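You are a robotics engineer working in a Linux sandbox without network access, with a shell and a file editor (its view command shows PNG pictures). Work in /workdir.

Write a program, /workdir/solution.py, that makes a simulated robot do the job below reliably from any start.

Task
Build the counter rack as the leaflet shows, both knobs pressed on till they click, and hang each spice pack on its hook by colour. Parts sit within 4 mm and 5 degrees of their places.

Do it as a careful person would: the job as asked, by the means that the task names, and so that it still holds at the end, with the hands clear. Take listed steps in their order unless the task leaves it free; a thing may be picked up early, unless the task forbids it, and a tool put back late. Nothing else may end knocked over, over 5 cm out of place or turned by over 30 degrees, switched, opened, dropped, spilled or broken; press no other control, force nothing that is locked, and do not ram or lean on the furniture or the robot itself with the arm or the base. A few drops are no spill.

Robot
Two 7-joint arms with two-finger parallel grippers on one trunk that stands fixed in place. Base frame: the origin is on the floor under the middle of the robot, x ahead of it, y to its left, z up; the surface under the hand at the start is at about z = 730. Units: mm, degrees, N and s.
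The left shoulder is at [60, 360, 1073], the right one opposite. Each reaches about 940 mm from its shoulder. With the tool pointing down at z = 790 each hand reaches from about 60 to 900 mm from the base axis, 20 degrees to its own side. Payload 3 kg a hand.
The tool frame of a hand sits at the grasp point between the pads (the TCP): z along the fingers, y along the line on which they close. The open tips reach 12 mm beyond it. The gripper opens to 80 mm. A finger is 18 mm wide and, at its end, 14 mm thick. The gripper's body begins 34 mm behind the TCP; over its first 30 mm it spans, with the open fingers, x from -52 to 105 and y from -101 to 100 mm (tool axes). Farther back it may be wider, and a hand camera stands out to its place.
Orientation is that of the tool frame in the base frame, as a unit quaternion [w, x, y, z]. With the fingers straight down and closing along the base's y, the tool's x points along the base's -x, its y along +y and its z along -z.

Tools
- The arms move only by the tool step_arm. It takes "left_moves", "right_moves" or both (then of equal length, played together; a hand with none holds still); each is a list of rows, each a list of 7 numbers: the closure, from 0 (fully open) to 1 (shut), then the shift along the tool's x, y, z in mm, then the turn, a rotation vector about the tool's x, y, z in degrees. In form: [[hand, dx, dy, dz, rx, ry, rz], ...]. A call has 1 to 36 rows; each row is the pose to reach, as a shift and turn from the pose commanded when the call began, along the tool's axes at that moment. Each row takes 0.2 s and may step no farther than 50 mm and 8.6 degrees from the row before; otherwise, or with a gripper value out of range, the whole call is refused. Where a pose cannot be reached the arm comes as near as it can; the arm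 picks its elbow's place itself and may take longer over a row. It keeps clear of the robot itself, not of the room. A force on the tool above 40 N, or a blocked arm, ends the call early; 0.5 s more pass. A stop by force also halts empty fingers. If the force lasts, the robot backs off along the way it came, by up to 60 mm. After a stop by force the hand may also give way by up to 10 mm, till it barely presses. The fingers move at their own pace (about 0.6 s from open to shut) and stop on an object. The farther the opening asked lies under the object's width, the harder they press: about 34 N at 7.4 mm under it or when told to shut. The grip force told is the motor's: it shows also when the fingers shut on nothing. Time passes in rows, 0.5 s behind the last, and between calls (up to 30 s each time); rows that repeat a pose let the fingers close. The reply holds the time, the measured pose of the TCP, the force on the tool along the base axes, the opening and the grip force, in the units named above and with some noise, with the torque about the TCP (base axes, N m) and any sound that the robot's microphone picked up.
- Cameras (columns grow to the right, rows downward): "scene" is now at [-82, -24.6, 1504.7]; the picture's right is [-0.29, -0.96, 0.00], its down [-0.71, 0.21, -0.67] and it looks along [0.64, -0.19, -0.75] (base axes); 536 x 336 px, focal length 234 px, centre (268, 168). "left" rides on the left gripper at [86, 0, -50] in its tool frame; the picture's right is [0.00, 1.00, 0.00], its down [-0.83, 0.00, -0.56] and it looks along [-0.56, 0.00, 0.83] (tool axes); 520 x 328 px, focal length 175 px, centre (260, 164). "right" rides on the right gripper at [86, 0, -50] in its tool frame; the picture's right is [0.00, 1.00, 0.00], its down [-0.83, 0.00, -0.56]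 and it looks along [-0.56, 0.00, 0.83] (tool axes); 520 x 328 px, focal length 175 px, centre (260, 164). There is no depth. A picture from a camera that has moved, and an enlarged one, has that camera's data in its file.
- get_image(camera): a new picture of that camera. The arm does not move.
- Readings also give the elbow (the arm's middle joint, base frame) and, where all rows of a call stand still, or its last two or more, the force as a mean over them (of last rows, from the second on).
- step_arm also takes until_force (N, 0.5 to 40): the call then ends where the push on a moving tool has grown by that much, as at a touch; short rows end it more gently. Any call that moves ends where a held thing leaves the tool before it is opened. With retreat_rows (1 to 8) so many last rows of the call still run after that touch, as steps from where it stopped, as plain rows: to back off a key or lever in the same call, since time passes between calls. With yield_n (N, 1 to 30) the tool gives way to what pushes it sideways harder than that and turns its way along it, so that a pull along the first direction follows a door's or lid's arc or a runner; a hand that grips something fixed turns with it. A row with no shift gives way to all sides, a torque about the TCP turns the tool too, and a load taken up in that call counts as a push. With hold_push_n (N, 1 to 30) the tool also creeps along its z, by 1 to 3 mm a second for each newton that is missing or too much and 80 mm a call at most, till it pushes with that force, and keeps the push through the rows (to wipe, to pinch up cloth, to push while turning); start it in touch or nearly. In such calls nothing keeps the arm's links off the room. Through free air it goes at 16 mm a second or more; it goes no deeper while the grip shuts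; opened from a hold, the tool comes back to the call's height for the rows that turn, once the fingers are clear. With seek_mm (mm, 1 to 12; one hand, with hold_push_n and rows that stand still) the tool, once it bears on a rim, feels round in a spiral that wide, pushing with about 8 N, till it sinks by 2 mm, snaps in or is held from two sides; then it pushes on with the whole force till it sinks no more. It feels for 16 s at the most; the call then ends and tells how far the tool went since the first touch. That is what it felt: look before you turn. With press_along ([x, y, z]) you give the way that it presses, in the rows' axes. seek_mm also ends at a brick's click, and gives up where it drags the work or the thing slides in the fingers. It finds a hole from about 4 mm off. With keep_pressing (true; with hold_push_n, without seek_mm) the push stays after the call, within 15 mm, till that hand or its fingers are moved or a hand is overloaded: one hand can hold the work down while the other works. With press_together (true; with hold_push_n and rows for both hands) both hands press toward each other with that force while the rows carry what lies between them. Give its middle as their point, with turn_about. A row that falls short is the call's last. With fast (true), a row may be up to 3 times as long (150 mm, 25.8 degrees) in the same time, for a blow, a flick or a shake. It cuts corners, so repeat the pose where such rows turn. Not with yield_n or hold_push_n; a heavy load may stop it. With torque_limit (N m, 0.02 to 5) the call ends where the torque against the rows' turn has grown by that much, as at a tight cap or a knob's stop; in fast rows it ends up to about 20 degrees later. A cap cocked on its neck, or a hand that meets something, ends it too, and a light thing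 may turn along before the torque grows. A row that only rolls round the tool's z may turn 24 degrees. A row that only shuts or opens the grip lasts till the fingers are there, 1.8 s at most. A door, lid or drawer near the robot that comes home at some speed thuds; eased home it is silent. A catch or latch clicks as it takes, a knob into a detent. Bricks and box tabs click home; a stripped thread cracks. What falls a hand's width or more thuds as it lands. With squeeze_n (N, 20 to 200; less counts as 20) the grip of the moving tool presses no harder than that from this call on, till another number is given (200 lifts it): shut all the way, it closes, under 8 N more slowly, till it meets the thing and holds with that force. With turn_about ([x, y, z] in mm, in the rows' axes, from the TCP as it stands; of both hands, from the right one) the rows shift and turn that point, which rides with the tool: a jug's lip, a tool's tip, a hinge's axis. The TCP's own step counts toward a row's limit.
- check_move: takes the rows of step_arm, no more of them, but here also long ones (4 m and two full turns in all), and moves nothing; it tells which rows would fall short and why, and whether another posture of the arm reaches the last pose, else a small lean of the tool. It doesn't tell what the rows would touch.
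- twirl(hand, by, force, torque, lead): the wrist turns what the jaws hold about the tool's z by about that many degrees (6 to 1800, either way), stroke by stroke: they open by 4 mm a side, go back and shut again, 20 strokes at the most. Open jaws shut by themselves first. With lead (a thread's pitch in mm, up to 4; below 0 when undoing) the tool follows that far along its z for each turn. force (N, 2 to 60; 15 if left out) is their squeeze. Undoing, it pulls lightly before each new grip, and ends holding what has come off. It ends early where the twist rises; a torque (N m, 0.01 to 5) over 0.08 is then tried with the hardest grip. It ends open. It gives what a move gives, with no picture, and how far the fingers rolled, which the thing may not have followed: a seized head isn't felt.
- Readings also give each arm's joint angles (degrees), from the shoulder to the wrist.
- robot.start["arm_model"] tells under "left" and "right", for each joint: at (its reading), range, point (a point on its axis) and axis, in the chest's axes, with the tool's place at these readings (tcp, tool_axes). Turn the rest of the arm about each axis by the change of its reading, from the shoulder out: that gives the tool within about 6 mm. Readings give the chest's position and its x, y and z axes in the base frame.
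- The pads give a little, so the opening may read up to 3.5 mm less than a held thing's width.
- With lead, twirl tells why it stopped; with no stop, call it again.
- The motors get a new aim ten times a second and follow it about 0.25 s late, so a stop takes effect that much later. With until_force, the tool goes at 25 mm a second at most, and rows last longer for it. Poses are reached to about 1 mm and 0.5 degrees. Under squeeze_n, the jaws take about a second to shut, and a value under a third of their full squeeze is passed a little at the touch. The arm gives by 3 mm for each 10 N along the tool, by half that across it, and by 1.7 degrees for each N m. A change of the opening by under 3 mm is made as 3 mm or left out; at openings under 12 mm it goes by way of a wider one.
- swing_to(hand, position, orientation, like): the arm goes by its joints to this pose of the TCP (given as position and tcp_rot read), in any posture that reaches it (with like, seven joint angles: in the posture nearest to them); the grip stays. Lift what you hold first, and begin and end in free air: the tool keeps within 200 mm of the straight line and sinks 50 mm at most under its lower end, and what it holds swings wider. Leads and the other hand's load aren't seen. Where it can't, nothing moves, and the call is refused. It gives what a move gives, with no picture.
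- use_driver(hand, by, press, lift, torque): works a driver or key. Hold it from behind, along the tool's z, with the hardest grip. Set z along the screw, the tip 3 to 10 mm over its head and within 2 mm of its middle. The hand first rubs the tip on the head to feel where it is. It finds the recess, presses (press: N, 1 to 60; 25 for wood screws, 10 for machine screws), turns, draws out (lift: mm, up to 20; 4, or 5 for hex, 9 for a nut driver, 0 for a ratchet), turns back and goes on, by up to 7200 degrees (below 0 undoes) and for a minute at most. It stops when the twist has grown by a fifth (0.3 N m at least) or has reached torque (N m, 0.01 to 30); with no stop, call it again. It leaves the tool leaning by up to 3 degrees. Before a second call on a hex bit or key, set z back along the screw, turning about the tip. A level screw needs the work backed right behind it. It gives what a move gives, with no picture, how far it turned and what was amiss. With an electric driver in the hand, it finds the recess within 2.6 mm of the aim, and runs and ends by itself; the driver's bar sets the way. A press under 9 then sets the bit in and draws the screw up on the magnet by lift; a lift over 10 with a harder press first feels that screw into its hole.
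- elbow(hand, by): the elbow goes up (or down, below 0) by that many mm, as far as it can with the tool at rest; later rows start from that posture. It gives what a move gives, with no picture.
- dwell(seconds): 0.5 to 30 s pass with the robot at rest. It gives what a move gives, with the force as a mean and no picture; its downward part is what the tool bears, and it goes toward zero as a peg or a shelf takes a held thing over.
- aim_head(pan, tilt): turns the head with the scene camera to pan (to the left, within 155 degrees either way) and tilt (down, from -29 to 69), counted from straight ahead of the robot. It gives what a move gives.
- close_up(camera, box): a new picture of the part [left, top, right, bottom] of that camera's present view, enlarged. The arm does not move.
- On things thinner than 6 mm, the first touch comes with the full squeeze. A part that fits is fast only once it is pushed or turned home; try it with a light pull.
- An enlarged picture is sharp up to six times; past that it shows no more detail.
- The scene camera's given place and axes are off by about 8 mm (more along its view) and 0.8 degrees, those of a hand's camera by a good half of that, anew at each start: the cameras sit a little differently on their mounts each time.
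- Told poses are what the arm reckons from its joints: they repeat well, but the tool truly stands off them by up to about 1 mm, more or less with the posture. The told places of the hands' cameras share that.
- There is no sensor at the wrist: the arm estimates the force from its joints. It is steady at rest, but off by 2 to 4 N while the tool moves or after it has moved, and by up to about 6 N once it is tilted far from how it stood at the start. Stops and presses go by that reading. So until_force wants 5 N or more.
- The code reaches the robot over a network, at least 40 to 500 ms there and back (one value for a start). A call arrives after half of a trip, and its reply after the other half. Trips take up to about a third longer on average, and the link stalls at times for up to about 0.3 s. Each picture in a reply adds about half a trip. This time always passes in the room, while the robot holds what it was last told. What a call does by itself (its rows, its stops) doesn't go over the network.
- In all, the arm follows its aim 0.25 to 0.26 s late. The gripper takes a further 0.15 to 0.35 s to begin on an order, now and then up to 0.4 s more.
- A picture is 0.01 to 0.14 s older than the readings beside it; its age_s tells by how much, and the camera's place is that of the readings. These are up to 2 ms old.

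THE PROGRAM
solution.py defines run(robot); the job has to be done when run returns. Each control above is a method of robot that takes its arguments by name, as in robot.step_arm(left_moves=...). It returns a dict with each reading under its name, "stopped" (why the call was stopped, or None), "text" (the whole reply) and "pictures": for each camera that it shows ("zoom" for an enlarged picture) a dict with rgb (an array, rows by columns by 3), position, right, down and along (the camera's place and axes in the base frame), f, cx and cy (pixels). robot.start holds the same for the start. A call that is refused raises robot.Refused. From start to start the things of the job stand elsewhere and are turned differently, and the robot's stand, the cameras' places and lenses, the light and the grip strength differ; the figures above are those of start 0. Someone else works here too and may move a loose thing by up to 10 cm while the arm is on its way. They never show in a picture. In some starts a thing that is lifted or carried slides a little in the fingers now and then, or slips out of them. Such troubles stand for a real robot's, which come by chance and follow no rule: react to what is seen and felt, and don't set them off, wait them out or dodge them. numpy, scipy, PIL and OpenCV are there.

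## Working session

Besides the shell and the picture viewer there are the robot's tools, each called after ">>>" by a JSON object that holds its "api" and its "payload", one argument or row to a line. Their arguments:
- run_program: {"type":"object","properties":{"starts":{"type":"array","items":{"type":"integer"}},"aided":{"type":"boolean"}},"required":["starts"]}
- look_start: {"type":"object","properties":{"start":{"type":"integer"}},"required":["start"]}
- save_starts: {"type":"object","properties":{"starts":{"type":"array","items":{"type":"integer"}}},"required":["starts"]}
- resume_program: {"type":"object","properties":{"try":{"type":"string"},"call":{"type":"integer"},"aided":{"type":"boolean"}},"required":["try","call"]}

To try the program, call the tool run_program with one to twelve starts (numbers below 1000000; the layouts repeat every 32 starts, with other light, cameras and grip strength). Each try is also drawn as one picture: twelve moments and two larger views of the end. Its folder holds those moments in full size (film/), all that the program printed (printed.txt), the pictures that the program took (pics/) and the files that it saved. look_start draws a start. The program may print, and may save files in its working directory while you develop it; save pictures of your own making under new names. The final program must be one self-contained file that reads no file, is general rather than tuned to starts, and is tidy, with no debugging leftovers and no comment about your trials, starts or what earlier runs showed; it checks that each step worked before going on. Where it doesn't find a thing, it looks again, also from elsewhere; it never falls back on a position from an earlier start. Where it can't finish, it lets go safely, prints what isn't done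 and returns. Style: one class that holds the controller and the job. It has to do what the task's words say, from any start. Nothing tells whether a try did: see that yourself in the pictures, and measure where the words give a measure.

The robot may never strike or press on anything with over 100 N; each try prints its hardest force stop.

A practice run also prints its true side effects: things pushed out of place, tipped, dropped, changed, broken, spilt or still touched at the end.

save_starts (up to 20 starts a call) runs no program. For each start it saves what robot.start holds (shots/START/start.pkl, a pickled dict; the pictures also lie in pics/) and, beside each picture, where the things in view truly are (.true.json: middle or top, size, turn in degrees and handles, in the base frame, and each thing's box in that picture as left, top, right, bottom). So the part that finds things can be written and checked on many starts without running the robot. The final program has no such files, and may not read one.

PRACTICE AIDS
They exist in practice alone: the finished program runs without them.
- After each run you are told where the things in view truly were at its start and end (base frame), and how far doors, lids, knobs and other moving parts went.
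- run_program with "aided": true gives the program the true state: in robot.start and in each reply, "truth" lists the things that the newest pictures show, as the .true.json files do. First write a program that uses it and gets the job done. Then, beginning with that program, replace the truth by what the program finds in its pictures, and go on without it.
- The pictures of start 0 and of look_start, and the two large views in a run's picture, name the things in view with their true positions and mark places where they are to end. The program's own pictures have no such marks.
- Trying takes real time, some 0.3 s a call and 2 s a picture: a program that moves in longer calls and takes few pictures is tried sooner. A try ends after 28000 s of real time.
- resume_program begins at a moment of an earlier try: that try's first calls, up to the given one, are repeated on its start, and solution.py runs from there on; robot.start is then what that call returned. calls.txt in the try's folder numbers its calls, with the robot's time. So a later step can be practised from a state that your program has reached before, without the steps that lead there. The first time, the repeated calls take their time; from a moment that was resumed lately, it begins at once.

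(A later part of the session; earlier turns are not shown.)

```bash
cd /workdir && ls && wc -l src/*.py dev/*.py && cat src/a_geometry.py src/b_shapes.py
```

```text
__pycache__
data
dev
mk.sh
mont.py
pics
runs
shots
solution.py
src
start0
sub.py
tr.py
   144 src/a_geometry.py
    81 src/b_shapes.py
   197 src/c_edges.py
   255 src/d_search.py
   118 src/e_kit.py
   212 src/f_plan.py
   555 src/g_job.py
    36 dev/base.py
    73 dev/collect.py
   143 dev/debug.py
    70 dev/dims.py
    39 dev/dims2.py
    16 dev/dims3.py
    28 dev/dims4.py
    27 dev/dims5.py
   130 dev/geo.py
    61 dev/off.py
     0 dev/short.py
     6 dev/t1.py
     7 dev/t10.py
    14 dev/t11.py
    12 dev/t12.py
    21 dev/t13.py
     8 dev/t14.py
    15 dev/t2.py
    28 dev/t3.py
    10 dev/t4.py
    30 dev/t5.py
     9 dev/t6.py
     9 dev/t7.py
    10 dev/t8.py
    11 dev/t9.py
    10 dev/v1.py
     9 dev/v2.py
     5 dev/x_up.py
  2399 total
"""Builds the counter rack from its kit and hangs the spice packs on it.

Every part has a small solid model. The hand cameras find the parts by colour and fit the models to
the edges that they see: on the board, in the fingers and on the rack. Each part is fetched, measured
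in the grip, put in and looked at again; one that slips or sits wrongly is found and fetched anew.

Poses are 4 x 4 matrices, in mm and degrees. The rack's frame lies on the work board under the middle
of the foot, with x toward the back, y to the left and z up. A part in its place has the same axes.
"""
from itertools import product
from types import SimpleNamespace as Bag

import cv2
import numpy as np
from scipy.spatial import ConvexHull, cKDTree
from scipy.spatial.transform import Rotation


# ---------------------------------------------------------------- poses

def turn(vector):
    return cv2.Rodrigues(np.radians(np.asarray(vector, float)))[0]


def turn_of(matrix):
    return np.degrees(cv2.Rodrigues(np.ascontiguousarray(matrix[:3, :3]))[0].ravel())


def pose(place=(0, 0, 0), axes=np.eye(3)):
    T = np.eye(4)
    T[:3, :3], T[:3, 3] = axes[:3, :3], place
    return T


def shift(x=0, y=0, z=0):
    return pose((x, y, z))


def spin(x=0, y=0, z=0):
    return pose(axes=turn((x, y, z)))


def nudge(six):
    return pose(six[:3], turn(six[3:]))


def about(point, rotation):
    return pose(point) @ rotation @ pose(np.negative(point))


def inverse(T):
    return pose(-T[:3, :3].T @ T[:3, 3], T[:3, :3].T)


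def apply(T, points):
    return np.asarray(points, float) @ T[:3, :3].T + T[:3, 3]


def length(v):
    return np.linalg.norm(v, axis=-1)


def unit(v):
    return v / np.maximum(length(v), 1e-9)[..., None]


def angle(a, b):
    return np.degrees(np.arccos(np.clip(np.dot(a, b), -1, 1)))


def bearing(v):
    return np.degrees(np.arctan2(v[1], v[0]))


def wrap(degrees):
    return (degrees + 180) % 360 - 180


def swing(a, b):
    """The smallest turn that takes direction a to direction b."""
    return unit(np.cross(a, b)) * angle(a, b)


def gap(A, B):
    """Distance and angle between two poses."""
    return length(A[:3, 3] - B[:3, 3]), length(turn_of(A[:3, :3].T @ B[:3, :3]))


UP = np.array([0.0, 0.0, 1.0])
DOWN = spin(y=180)


def lean_and_yaw(tool):
    """A tool's attitude as a lean from straight down after a turn about the vertical."""
    lean = swing(-UP, tool[:3, 2])
    return lean, bearing(turn(-lean) @ -tool[:3, 0])


# ---------------------------------------------------------------- arms

def arm_from(start, hand):
    model = start['arm_model'][hand]
    chest = pose(start['chest position'], np.array(start['chest axes']).T)
    limits = np.array(model['range'], float)
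    return Bag(at=np.array(model['at']), low=limits[:, 0] + 7, high=limits[:, 1] - 7,
               points=apply(chest, model['point']), axes=unit(np.array(model['axis']) @ chest[:3, :3].T),
               tool=tool_in(start, hand), side=np.sign(model['axis'][0][2]))


def tool_in(reply, hand):
    w, x, y, z = reply[hand + '_tcp_rot']
    return pose(reply[hand + '_position'], Rotation.from_quat([x, y, z, w]).as_matrix())


def chain(arm, joints):
    """The tool's pose, and a point and the axis of each joint, at these joint angles."""
    R, t, points, axes = np.eye(3), np.zeros(3), [], []
    for point, axis, change in zip(arm.points, arm.axes, joints - arm.at):
        points.append(R @ point + t)
        axes.append(R @ axis)
        R = R @ turn(axis * change)
        t = points[-1] - R @ point
    return pose(t, R) @ arm.tool, np.array(points), np.array(axes)


def posture(arm, goal):
    """Joint angles, elbow up and clear of the limits, that reach the goal; None if there are none."""
    heading = bearing(apply(goal, [0, 0, -200]) - arm.points[0])
    joints = np.array([arm.side * heading, 5, 0, 125, 0, 55, arm.side * (heading - lean_and_yaw(goal)[1])])
    ease = np.array([1, 1, 0.35, 1, 1, 1, 1])
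    middle = (arm.low[6] + arm.high[6]) / 2
    for _ in range(25):
        tool, points, axes = chain(arm, joints)
        error = np.r_[(goal[:3, 3] - tool[:3, 3]) / 300, np.radians(turn_of(goal[:3, :3] @ tool[:3, :3].T))]
        if length(error) < 0.003:
            joints[6] = middle + wrap(joints[6] - middle)
            return joints if arm.low[6] < joints[6] < arm.high[6] and joints[3] > 38 else None
        J = np.r_[np.cross(axes, tool[:3, 3] - points).T / 300, axes.T] * ease
        step = np.degrees(ease * (J.T @ np.linalg.solve(J @ J.T + 1e-3 * np.eye(6), error)))
        joints += step / max(1, np.abs(step).max() / 30)
        joints[:6] = np.clip(joints, arm.low, arm.high)[:6]
    return None


# ---------------------------------------------------------------- solid models

def box(xs, ys, zs):
    return np.array(list(product(xs, ys, zs)), float)


def block(depth, width, bottom, top, x=0, y=0):
    return box((x - depth / 2, x + depth / 2), (y - width / 2, y + width / 2), (bottom, top))


def ring(radius, z, x=0, y=0, corners=28):
    a = (np.arange(corners) + 0.5) * 2 * np.pi / corners
    return np.c_[x + radius * np.cos(a), y + radius * np.sin(a), np.full(corners, float(z))]


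def lathe(*profile, x=0, y=0):
    return np.vstack([ring(radius, z, x, y) for radius, z in profile])


def rounded(points, radius):
    ways = box(*[(-1, 0, 1)] * 3)
    return (points[:, None] + radius * unit(ways)).reshape(-1, 3)


def solid(paint, points):
    """A convex piece of one colour: its planes, its edges with the two planes at each, and surface points."""
    hull = ConvexHull(points)
    planes, face = np.unique(hull.equations.round(4) + 0.0, axis=0, return_inverse=True)
    face = face.ravel()
    triangle, corner = np.nonzero(face[:, None] < face[hull.neighbors])
    ends = hull.simplices[triangle[:, None], (corner[:, None] + [1, 2]) % 3]
    corners = points[hull.vertices]
    middle = (corners.min(0) + corners.max(0)) / 2
    return Bag(paint=paint, planes=planes, corners=corners, middle=middle, radius=length(corners - middle).max(),
               triangles=points[hull.simplices], edges=points[ends],
               faces=planes[np.c_[face[triangle], face[hull.neighbors[triangle, corner]]]])


def skin(piece, spacing=4):
    """Points all over the surface of a convex piece."""
    points = [piece.corners]
    for a, b, c in piece.triangles:
        steps = np.linspace(0, 1, int(length([b - a, c - a, c - b]).max() / spacing) + 2)
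        s, t, _ = box(steps, steps, [0]).T
        points.append((a + np.outer(s, b - a) + np.outer(t, c - a))[s + t < 1.001])
    points = np.vstack(points)
    return points[np.unique(np.round(points / spacing), axis=0, return_index=True)[1]]


def spread_over(points, count):
    """The indices of so many points that lie far from each other."""
    chosen, distance = [], length(points - points.mean(0))
    for _ in range(count):
        chosen.append(distance.argmax())
        distance = length(points[:, None] - points[chosen]).min(1)
    return chosen


def shape(pieces, holes=()):
    """A model of convex pieces (paint, points), the most telling paint first, and of holes (rim, outward normal)."""
    solids = [solid(*piece) for piece in pieces]
    edges, faces = [s.edges for s in solids], [s.faces for s in solids]
    sharp = [(s.faces[:, 0, :3] * s.faces[:, 1, :3]).sum(1) < 0.5 for s in solids]
    for rim, normal in holes:
        edges.append(np.stack([rim, np.roll(rim, 1, 0)], 1))
        faces.append(np.tile(np.r_[normal, -rim[0] @ normal], (len(rim), 2, 1)))
        sharp.append(np.ones(len(rim), bool))
    skins = [skin(s) for s in solids]
    cloud = np.vstack(skins)
    paints = np.repeat([s.paint for s in solids], [len(s) for s in skins])
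    main = np.count_nonzero(paints == paints[0])
    marks = spread_over(cloud[:main], 30)
    if main < len(cloud):
        marks += [main + k for k in spread_over(cloud[main:], 14)]
    corners = np.vstack([s.corners for s in solids])
    middle = (corners.min(0) + corners.max(0)) / 2
    return Bag(solids=solids, edges=np.vstack(edges), faces=np.vstack(faces), sharp=np.concatenate(sharp),
               cloud=cloud, marks=cloud[marks], paints=paints[marks], corners=corners, middle=middle,
               radius=length(corners - middle).max())
```

```bash
cd /workdir && cat src/c_edges.py src/d_search.py
```

```text
# ---------------------------------------------------------------- fitting models to edges

def among(item, items):
    return any(item is other for other in items)


def body(model, place):
    return Bag(shape=model, pose=place)


def screen(pieces, place):
    """A body that only hides things."""
    return body(Bag(solids=[solid('white', points) for points in pieces]), place)


def middle_of(thing):
    return apply(thing.pose, thing.shape.middle)


def camera_in(picture):
    u, _, v = np.linalg.svd(np.c_[picture['right'], picture['down'], picture['along']])
    return pose(picture['position'], u @ v)


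def hulls_of(bodies):
    """The convex pieces of these bodies as planes in the base frame."""
    return [Bag(planes=s.planes @ inverse(b.pose), middle=apply(b.pose, s.middle), radius=s.radius)
            for b in bodies for s in b.shape.solids]


def view_of(picture, place, cover, doubt=(0.5, 0.05)):
    """A picture with its camera's pose, the doubt about that, and the robot's bodies that may hide things in it."""
    image = cv2.GaussianBlur(np.float32(picture['rgb']), (0, 0), 0.9)
    return Bag(image=image, pose=place, f=picture['f'], centre=np.array([picture['cx'], picture['cy']]) - 0.5,
               size=np.array(image.shape[1::-1]), cover=cover, doubt=doubt, edges=None)


def project(view, points):
    """Pixels and depths of points given in the base frame."""
    seen = (points - view.pose[:3, 3]) @ view.pose[:3, :3]
    return seen[..., :2] / np.maximum(seen[..., 2:], 1) * view.f + view.centre, seen[..., 2]


def rays(view, pixels):
    return np.c_[(pixels - view.centre) / view.f, np.ones(len(pixels))] @ view.pose[:3, :3].T


def hidden(points, eye, hulls):
    """Which of the points have one of the hulls between them and the eye."""
    covered = np.zeros(len(points), bool)
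    if not hulls:
        return covered
    middles = np.array([h.middle for h in hulls]) - eye
    along = unit(points - eye) @ middles.T
    near = length(middles) ** 2 - along ** 2 < np.array([h.radius for h in hulls]) ** 2
    for k in np.flatnonzero(near.any(0)):
        normals, levels = hulls[k].planes[:, :3], hulls[k].planes[:, 3] + 0.15
        outside = points[near[:, k]] @ normals.T + levels
        slope = normals @ eye + levels - outside
        crossing = -outside / np.where(np.abs(slope) < 1e-9, 1e-9, slope)
        enters = np.where(slope <= -1e-9, crossing, 0).max(1, initial=0)
        covered[near[:, k]] |= enters < np.where(slope > -1e-9, crossing, 1).min(1, initial=1)
    return covered


def outline(thing, view, hulls=(), spacing=5):
    """Points along the edges of a body that the view should show, with their pixels and normals."""
    model, eye = thing.shape, view.pose[:3, 3]
    local_eye = apply(inverse(thing.pose), eye)
    facing = model.faces @ np.r_[local_eye, 1] / length(local_eye - model.edges[:, :1])
    rim = (facing[:, 0] > 0) != (facing[:, 1] > 0)
    shown = rim | model.sharp & (facing.min(1) > 0.15)
    ends, rim = apply(thing.pose, model.edges[shown]), rim[shown]
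    lengths = length(ends[:, 1] - ends[:, 0])
    run = np.r_[0, lengths.cumsum()]
    step = max(spacing * length(local_eye - model.middle) / view.f, run[-1] / 400)
    marks = np.arange(step / 2, run[-1], min(step, run[-1] / 40))
    k = np.searchsorted(run, marks) - 1
    ways = (ends[k, 1] - ends[k, 0]) / lengths[k, None]
    points = ends[k, 0] + ways * (marks - run[k])[:, None]
    pixels, depths = project(view, points)
    normals = unit(project(view, points + 0.1 * ways)[0] - pixels)[:, ::-1] * [-1, 1]
    good = (depths > 15) & (pixels > 4).all(1) & (pixels < view.size - 5).all(1)
    good[good] = ~hidden(points[good], eye, [*hulls, *hulls_of([thing, *view.cover])])
    return Bag(points=apply(inverse(thing.pose), points[good]), pixels=pixels[good], normals=normals[good],
               trust=np.where(rim[k][good], 1, 0.4), share=good.mean())


def snap(view, pixels, normals, reach):
    """How far along its normal each pixel lies from the likeliest edge, and how clear that edge is."""
    steps = np.arange(-reach - 2, reach + 3)
    line = pixels[:, None] + steps[:, None] * normals[:, None]
    aside = 1.5 * normals[:, None, ::-1] * [-1, 1]
    left, middle, right = (cv2.remap(view.image, np.float32(line + k * aside), None, cv2.INTER_LINEAR,
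                                     borderMode=cv2.BORDER_REPLICATE) for k in (-1, 0, 1))
    profile = (left + middle + right) / 3
    rise = length(profile[:, 2:] - profile[:, :-2])
    before, at, after = rise[:, :-2], rise[:, 1:-1], rise[:, 2:]
    peak = (at >= before) & (at > after) & (at > length(right - left)[:, 2:-2])
    clear = peak * (at / np.sqrt(profile.mean(2)[:, 2:-2] + 10) - 0.45).clip(0)
    best = np.arange(len(pixels)), (clear ** 0.4 * np.exp(-(steps[2:-2] / reach) ** 2)).argmax(1)
    fine = 0.5 * (before - after)[best] / np.minimum((before - 2 * at + after)[best], -1e-6)
    return steps[2:-2][best[1]] + fine.clip(-1, 1), clear[best].clip(0, 1.2) / 1.2


def freedom(items, doubt, frame=None):
    """Lets bodies or views move together: by `doubt` (mm, degrees), in the given frame or each in its own."""
    return Bag(items=items, doubt=np.repeat(doubt, 6 // len(doubt)), frame=frame, moved=np.eye(4))


def loose(thing, doubt):
    return freedom([thing], doubt, thing.pose @ pose(thing.shape.middle))


def fit(views, things, freedoms, others=(), reaches=(8, 5, 4, 3, 2)):
    """Moves what the freedoms allow till the things' outlines lie on edges; gives the first thing's support."""
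    told = [view.pose for view in views]
    freedoms = freedoms + [freedom([view], view.doubt) for view in views]
    stiffness = np.concatenate([free.doubt for free in freedoms]) ** -2.0
    total = np.zeros(len(stiffness))
    for count, reach in enumerate(reaches):
        if count % 2 == 0:
            hulls = hulls_of([*others, *things] if len(things) > 1 else others)
            lines = [(view, thing, outline(thing, view, hulls)) for view, thing in product(views, things)]
        rows = [equations(*line, freedoms, reach) for line in lines if len(line[2].points)]
        if not rows:
            break
        J, offsets, weights = (np.concatenate(column) for column in zip(*rows))
        step = np.zeros(len(total))
        for scale in (1, 0.5, 0.3):
            weighted = J.T * weights / (1 + ((offsets - J @ step) / (0.4 + scale * reach)) ** 2) ** 2
            step = np.linalg.solve(weighted @ J + np.diag(stiffness), weighted @ offsets - stiffness * total)
        total += step
        for free, six in zip(freedoms, step.reshape(-1, 6)):
            free.moved = free.moved @ nudge(six)
            for item in free.items:
                frame = item.pose if free.frame is None else free.frame
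                item.pose = frame @ nudge(six) @ np.linalg.solve(frame, item.pose)
    share = support(things[0], views, [*others, *things[1:]])
    for view, place in zip(views, told):
        view.pose = place
    return share


def equations(view, thing, line, freedoms, reach):
    """How each outline point moves across its edge with each freedom, how far it has to go, and its weight."""
    points = apply(thing.pose, line.points)
    pixels, depths = project(view, points)
    offsets, clear = snap(view, pixels, line.normals, reach)
    scale = view.f / depths.clip(15)
    pull = np.c_[line.normals, -((pixels - view.centre) * line.normals).sum(1) / view.f]
    pull = pull @ view.pose[:3, :3].T * scale[:, None]
    J = np.zeros((len(points), len(freedoms), 6))
    for (k, free), (item, sign) in product(enumerate(freedoms), ((thing, 1), (view, -1))):
        if among(item, free.items):
            frame = item.pose if free.frame is None else free.frame
            lever = np.radians(np.cross(points - frame[:3, 3], pull))
            J[:, k] += sign * np.c_[pull @ frame[:3, :3], lever @ frame[:3, :3]]
    return J.reshape(len(points), -1), offsets, clear * line.trust / (1 + (0.25 * scale) ** 2)


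def direction(dx, dy):
    return np.round(np.arctan2(dy, dx) * 12 / np.pi).astype(int) % 12


def distances(masks):
    """For each mask, how many pixels away it is, with a border that stands for all outside the picture."""
    maps = [cv2.distanceTransform(np.uint8(~mask), cv2.DIST_L2, 3) for mask in masks]
    return np.pad(np.minimum(maps, 255).round().astype(np.uint8), ((0, 0), (1, 1), (1, 1)), constant_values=255)


def edge_maps(view):
    """The distance to the nearest edge, for each of twelve directions."""
    if view.edges is None:
        gain = 25 / np.sqrt(view.image.mean(2, keepdims=True) + 10)
        dx, dy = (cv2.Sobel(view.image, cv2.CV_32F, *order) * gain for order in ((1, 0), (0, 1)))
        edge = cv2.Canny(np.int16(dx), np.int16(dy), 45, 85, L2gradient=True) > 0
        twice = np.arctan2(2 * (dx * dy).sum(2), (dx ** 2 - dy ** 2).sum(2))
        way = direction(np.cos(twice / 2), np.sin(twice / 2))
        view.edges = distances([edge & ((way - k + 1) % 12 < 3) for k in range(12)])
    return view.edges


def support(thing, views, others=()):
    """The share of a body's outline that lies on edges in the views."""
    hulls, found, expected = hulls_of(others), 0, 0.03 * len(views)
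    for view in views:
        line = outline(thing, view, hulls, spacing=3)
        if len(line.points):
            column, row = line.pixels.round().astype(int).T + 1
            allowed = 1 + 0.3 * view.f / project(view, apply(thing.pose, line.points))[1]
            hits = edge_maps(view)[direction(*line.normals.T), row, column] <= allowed
            found += line.share * np.average(hits, weights=line.trust)
            expected += line.share
    return found / expected


# ---------------------------------------------------------------- searching by colour

FAINT, CLEAR, SURE = 0.3, 0.5, 0.72
USUAL_TINT = 0.12, -0.26


def hues(view):
    """Redness and blueness of each pixel, whatever its brightness."""
    red, green, blue = np.log(view.image + 6).transpose(2, 0, 1)
    return red - green, blue - green


def board_tint(view, rack):
    """The hues of the bare board, which stand for the camera's colour cast."""
    pixels = project(view, apply(rack, box(range(-220, 130, 8), range(-440, 440, 8), [0])))[0].astype(int)
    column, row = pixels[((pixels >= 0) & (pixels < view.size)).all(1)].T
    redness, blueness = (hue[row, column] for hue in hues(view))
    return np.median(redness[redness < 0.35]), np.median(blueness[redness < 0.35])


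def paints_in(view, tint):
    """For each paint of the kit, the pixels that may show it."""
    red, blue = (hue - cast for hue, cast in zip(hues(view), tint))
    plain = (np.abs(red + 0.01) < 0.08) & (np.abs(blue) < 0.11)
    weight, value = np.float32(plain) + 1e-3, view.image.max(2) + 6
    light = value * cv2.blur(weight, (81, 81)) / cv2.blur(value * weight, (81, 81))
    grey = (np.abs(red + 0.125) < 0.08) & (np.abs(blue - 0.22) < 0.115)
    return dict(red=(red + 0.5 * blue > 0.3) & (red > 0.28),
                green=(red < -0.17) & (blue < 0.06),
                yellow=(blue < -0.4) & (red < 0.14),
                blue=(red < -0.23) & (blue > 0.3),
                wood=(np.abs(red - 0.15) < 0.11) & (np.abs(blue + 0.27) < 0.15),
                white=grey & (light > 0.72),
                black=grey & (light < 0.72) | (light < 0.5),
                cream=plain | grey,
                film=(~plain | (light < 0.65)) & (red > -0.2))


def red_patches(view, height):
    """The middles of the large red patches that would lie within reach at this height, the largest first."""
    _, _, sizes, pixels = cv2.connectedComponentsWithStats(cv2.erode(np.uint8(view.paints['red']), np.ones((5, 5))))
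    eye, ways = view.pose[:3, 3], rays(view, pixels)
    spots = eye + ways * ((height - eye[2]) / np.minimum(ways[:, 2], -0.01))[:, None]
    return [spots[k] for k in np.argsort(-sizes[:, 4]) if k and sizes[k, 4] > 40 and length(spots[k, :2]) < 1100][:5]


def shadow(view, solids, place):
    """The pixels that these convex pieces cover."""
    mask = np.zeros(view.image.shape[:2], np.uint8)
    for piece in solids:
        pixels, depths = project(view, apply(place, piece.corners))
        if depths.min() > 5:
            cv2.fillConvexPoly(mask, cv2.convexHull(np.int32(pixels.clip(-9999, 9999).round())), 1)
    return cv2.dilate(mask, np.ones((5, 5))) > 0


def colour_probe(model, view, known):
    """What `misfit` needs to match a model's marks with the paint that the known bodies don't account for."""
    paints, layers = np.unique(model.paints, return_inverse=True)
    blind = np.zeros(view.image.shape[:2], bool)
    for thing in view.cover:
        blind |= shadow(view, thing.shape.solids, thing.pose)
    masks = [view.paints[paint] & ~blind for paint in paints]
    for thing in known:
        blind |= shadow(view, thing.shape.solids, thing.pose)
        for paint, mask in zip(paints, masks):
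            alike = [piece for piece in thing.shape.solids if paint == piece.paint or 'film' in (paint, piece.paint)]
            mask &= ~shadow(view, alike, thing.pose)
    return Bag(view=view, points=model.marks, layers=layers, masks=masks, maps=distances(masks),
               ceiling=np.pad(np.where(blind, 0.5, 1), 1, constant_values=0.5))


def edge_probe(thing, frame, view, hulls):
    """What `misfit` needs to match a body's present outline, fixed in the frame, with edges that run its way."""
    line = outline(thing, view, hulls, spacing=9)
    return Bag(view=view, points=apply(inverse(frame) @ thing.pose, line.points), layers=direction(*line.normals.T),
               maps=edge_maps(view), ceiling=np.pad(np.ones(view.image.shape[:2]), 1, constant_values=0.5))


def misfit(places, probes, reach):
    """For each of many poses, how far the probes' points lie from what they seek: 0 on it, 1 out of reach."""
    costs = []
    for probe in probes:
        view = probe.view
        seen = np.float32(inverse(view.pose) @ places)[:, :3].reshape(-1, 4)
        seen = (seen[:, :3] @ np.float32(probe.points.T) + seen[:, 3:]).reshape(len(places), 3, -1)
        scale = seen[:, 2].clip(10) / view.f
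        column, row = ((seen[:, k] / scale + view.centre[k] + 1.5).clip(0, view.size[k] + 1).astype(int)
                       for k in (0, 1))
        costs.append(np.minimum(probe.maps[probe.layers, row, column] * scale / reach, probe.ceiling[row, column]))
    return np.hstack(costs).mean(1)


def nudges(sixes):
    T = np.tile(np.eye(4), (len(sixes), 1, 1))
    T[:, :3, :3], T[:, :3, 3] = Rotation.from_rotvec(sixes[:, 3:], degrees=True).as_matrix(), sixes[:, :3]
    return T


def climb(places, cost, pivot, steps, trials, dice):
    """Improves each pose by random steps about a pivot given in its own frame; gives the poses and their costs."""
    for _ in range(4):
        sixes = dice.normal(size=(trials, 6)) * steps * (dice.random((trials, 6)) < 0.6)
        sixes[0] = 0
        tried = places[:, None] @ (pivot @ nudges(sixes) @ inverse(pivot))
        costs = cost(tried.reshape(-1, 4, 4)).reshape(len(places), trials)
        places = tried[np.arange(len(places)), costs.argmin(1)]
    return places, costs.min(1)


def distinct(kind, places, costs, count):
    """The best of the poses, leaving out those that are much like a better one."""
    keys = np.c_[(places @ np.r_[kind.shape.middle, 1])[:, :3] / (6 + kind.shape.radius / 5),
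                 places[:, :3, 2] * 2.5, places[:, :3, 0] * 2.5 * (kind.symmetry == 360)]
    left, chosen = np.argsort(costs), []
    while len(left) and len(chosen) < count:
        chosen.append(left[0])
        left = left[length(keys[left] - keys[left[0]]) > 1]
    return places[chosen]


def guesses(kind, probe, zone, dice, count=4000):
    """Random poses on the floor of the zone that put some mark of the part on a pixel of its main paint."""
    model, eye = kind.shape, probe.view.pose[:3, 3]
    mask = probe.masks[probe.layers[0]]
    row, column = np.nonzero(mask)
    ways = unit(rays(probe.view, np.c_[column, row]))
    odds = length(np.cross(ways, zone.middle - eye)) < zone.radius + model.radius
    if odds.sum() < 8:
        return np.zeros((0, 4, 4))
    odds = odds / (cv2.blur(np.float32(mask), (41, 41))[row, column] + 0.1)
    ways = dice.choice(ways, count, p=odds / odds.sum())
    yaws = nudges(dice.uniform(-180, 180, (count, 6)) * [0, 0, 0, 0, 0, 1])
    leans = nudges(dice.normal(size=(count, 6)) * [0, 0, 0, 1, 1, 0] * dice.choice([0, 0, 10, 40], (count, 1)))
    places = yaws @ dice.choice(kind.lies, count) @ leans
    marks = places[:, :3, :3] @ model.marks.T
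    mark = marks[np.arange(count), :, dice.integers(30, size=count)]
    height = zone.floor + dice.exponential(5, count) + mark[:, 2] - marks[:, 2].min(1)
    places[:, :3, 3] = eye + ways * ((height - eye[2]) / np.minimum(ways[:, 2], -0.01))[:, None] - mark
    return places


def strides(model, least):
    """The shifts and turns that move a model's points by about 1 mm, taking no lever as shorter than `least`."""
    spread = model.cloud.var(0)
    return np.r_[1, 1, 1, 57 / np.maximum(np.sqrt(spread.sum() - spread), least)]


def winnow(kind, places, cost, dice, free=1):
    """Narrows many rough poses down to a few good and unlike ones, changing them along the free axes."""
    model = kind.shape
    far = 6 + model.radius / 5
    costs = cost(places, far)
    for reach, count in ((far, 100), (far / 2, 50), (3, 25), (1.5, 15)):
        steps = reach / 2 * strides(model, 2 * reach) * free
        places, costs = climb(distinct(kind, places, costs, count), lambda tried: cost(tried, reach),
                              pose(model.marks[:30].mean(0)), steps, 2000 // count, dice)
    return distinct(kind, places, costs, 5)


def spill(thing, probe):
    """How much of a body's main paint goes on beyond its outline, as it does round a false find."""
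    pieces = [piece for piece in thing.shape.solids if piece.paint == thing.shape.paints[0]]
    halo = cv2.dilate(np.uint8(shadow(probe.view, pieces, thing.pose)), np.ones((11, 11))) > 0
    halo &= ~shadow(probe.view, thing.shape.solids, thing.pose)
    return probe.masks[probe.layers[0]][halo].sum() / (halo.sum() + 1)


def doubts(thing, probes, known):
    """What speaks against a find: wrong colours, more of its paint round it, too little seen, a place already taken."""
    marks, hulls = apply(thing.pose, thing.shape.marks), hulls_of(known)
    wrong, seen = [np.full(8, 0.5)], 0
    for probe in probes:
        pixels, depths = project(probe.view, marks)
        column, row = (pixels + 1.5).clip(0, probe.view.size + 1).astype(int).T
        off = (probe.maps[probe.layers, row, column] - 1.0) * depths / probe.view.f - 0.5
        wrong.append((off / 3).clip(0, 1)[probe.ceiling[row, column] == 1])
        seen += outline(thing, probe.view, hulls).share
    taken = np.any([(marks[:30] @ hull.planes[:, :3].T + hull.planes[:, 3]).max(1) < 1.5 for hull in hulls], axis=0)
    return (np.concatenate(wrong).mean() + 0.6 * np.mean([spill(thing, probe) for probe in probes])
            + 0.6 * max(0, 0.9 - seen) + max(0, taken.mean() - 0.3))


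def search(kind, views, known, zone, dice, hints=()):
    """The body of this kind that best explains what the views show in the zone, with its `score`."""
    model = kind.shape
    probes = [colour_probe(model, view, known) for view in views]

    def astray(places):
        lowest = (places[:, 2, :3] @ model.marks.T).min(1) + places[:, 2, 3] - zone.floor
        away = length((places @ np.r_[model.middle, 1])[:, :2] - zone.middle[:2]) > zone.radius
        return away + (-lowest).clip(0) ** 2 / 2500 + (lowest - 18).clip(0, 40) / 500

    def cost(places, reach):
        return misfit(places, probes, reach) + astray(places)

    def rated(place, roam):
        thing = body(model, place)
        if roam:
            align([thing], place @ pose(model.middle), 1.5 * strides(model, 6), views, known, dice)
        thing.score = fit(views, [thing], [loose(thing, (3, 6))], known, reaches=(6, 4, 3, 2))
        thing.score -= astray(thing.pose[None])[0] + doubts(thing, probes, known)
        return thing

    def best_of(places, roam=False):
        found.extend(rated(place, roam) for place in places if cost(place[None], 5)[0] < 0.47)
        return max(found, key=lambda thing: thing.score)

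    found = [Bag(score=-1)]
    best = best_of(hints)
    if best.score < SURE:
        places = np.concatenate([guesses(kind, probe, zone, dice) for probe in probes])
        best = best_of(winnow(kind, places, cost, dice) if len(places) else [])
    if best.score > 0:
        best = best_of([best.pose @ twin for twin in kind.twins])
        best = best_of([best.pose] * 2, roam=True)
    return best


def align(things, frame, doubt, views, others, dice, coarse=1):
    """Moves bodies together, within about three times `doubt` in the frame, to where most edges match them."""
    hulls = hulls_of([*others, *things])
    probes = [edge_probe(thing, frame, view, hulls) for thing, view in product(things, views)]
    probes = [probe for probe in probes if len(probe.points)]
    if not probes:
        return
    doubt = np.repeat(doubt, 6 // len(doubt))

    def cost(places):
        moves = inverse(frame) @ places
        sixes = np.c_[moves[:, :3, 3], 57 * moves[:, [2, 0, 1], [1, 2, 0]]]
        return misfit(places, probes, reach * coarse) + 0.012 * length(sixes / doubt)

    places, reach = frame @ nudges(dice.normal(size=(2000, 6)) * doubt * np.linspace(0, 2, 2000)[:, None]), 3
    costs = cost(places)
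    for reach, count in ((3, 40), (2, 15), (1.2, 5)):
        places, costs = climb(places[np.argsort(costs)[:count]], cost, np.eye(4), doubt * reach / 12, 400 // count, dice)
    for thing in things:
        thing.pose = places[costs.argmin()] @ np.linalg.solve(frame, thing.pose)


def refit(part, slide, frame, doubt, bases, mouth, views, others, dice):
    """Fits a part that may have slid and then moved by `doubt` in the frame, and the bases round the mouth of its place."""
    twin, ghosts = body(part.shape, pose(slide) @ part.pose), [body(base.shape, base.pose) for base in bases]
    freedoms = [freedom([twin], doubt, frame)]
    if ghosts:
        freedoms.append(freedom(ghosts, (1.3, 0.15), mouth))
        align(ghosts, mouth, (1.3, 0.15), views, [*others, twin], dice)
        if ghosts[0].shape.radius < 100:
            freedoms.append(loose(ghosts[0], (0.5, 50 / ghosts[0].shape.radius)))
    align([twin], frame, doubt, views, others + ghosts, dice)
    share = fit(views, [twin, *ghosts], freedoms, others, reaches=(5, 4, 3, 2))
    return Bag(share=share, slide=slide, pose=twin.pose, base=ghosts[0].pose if ghosts else None)
```

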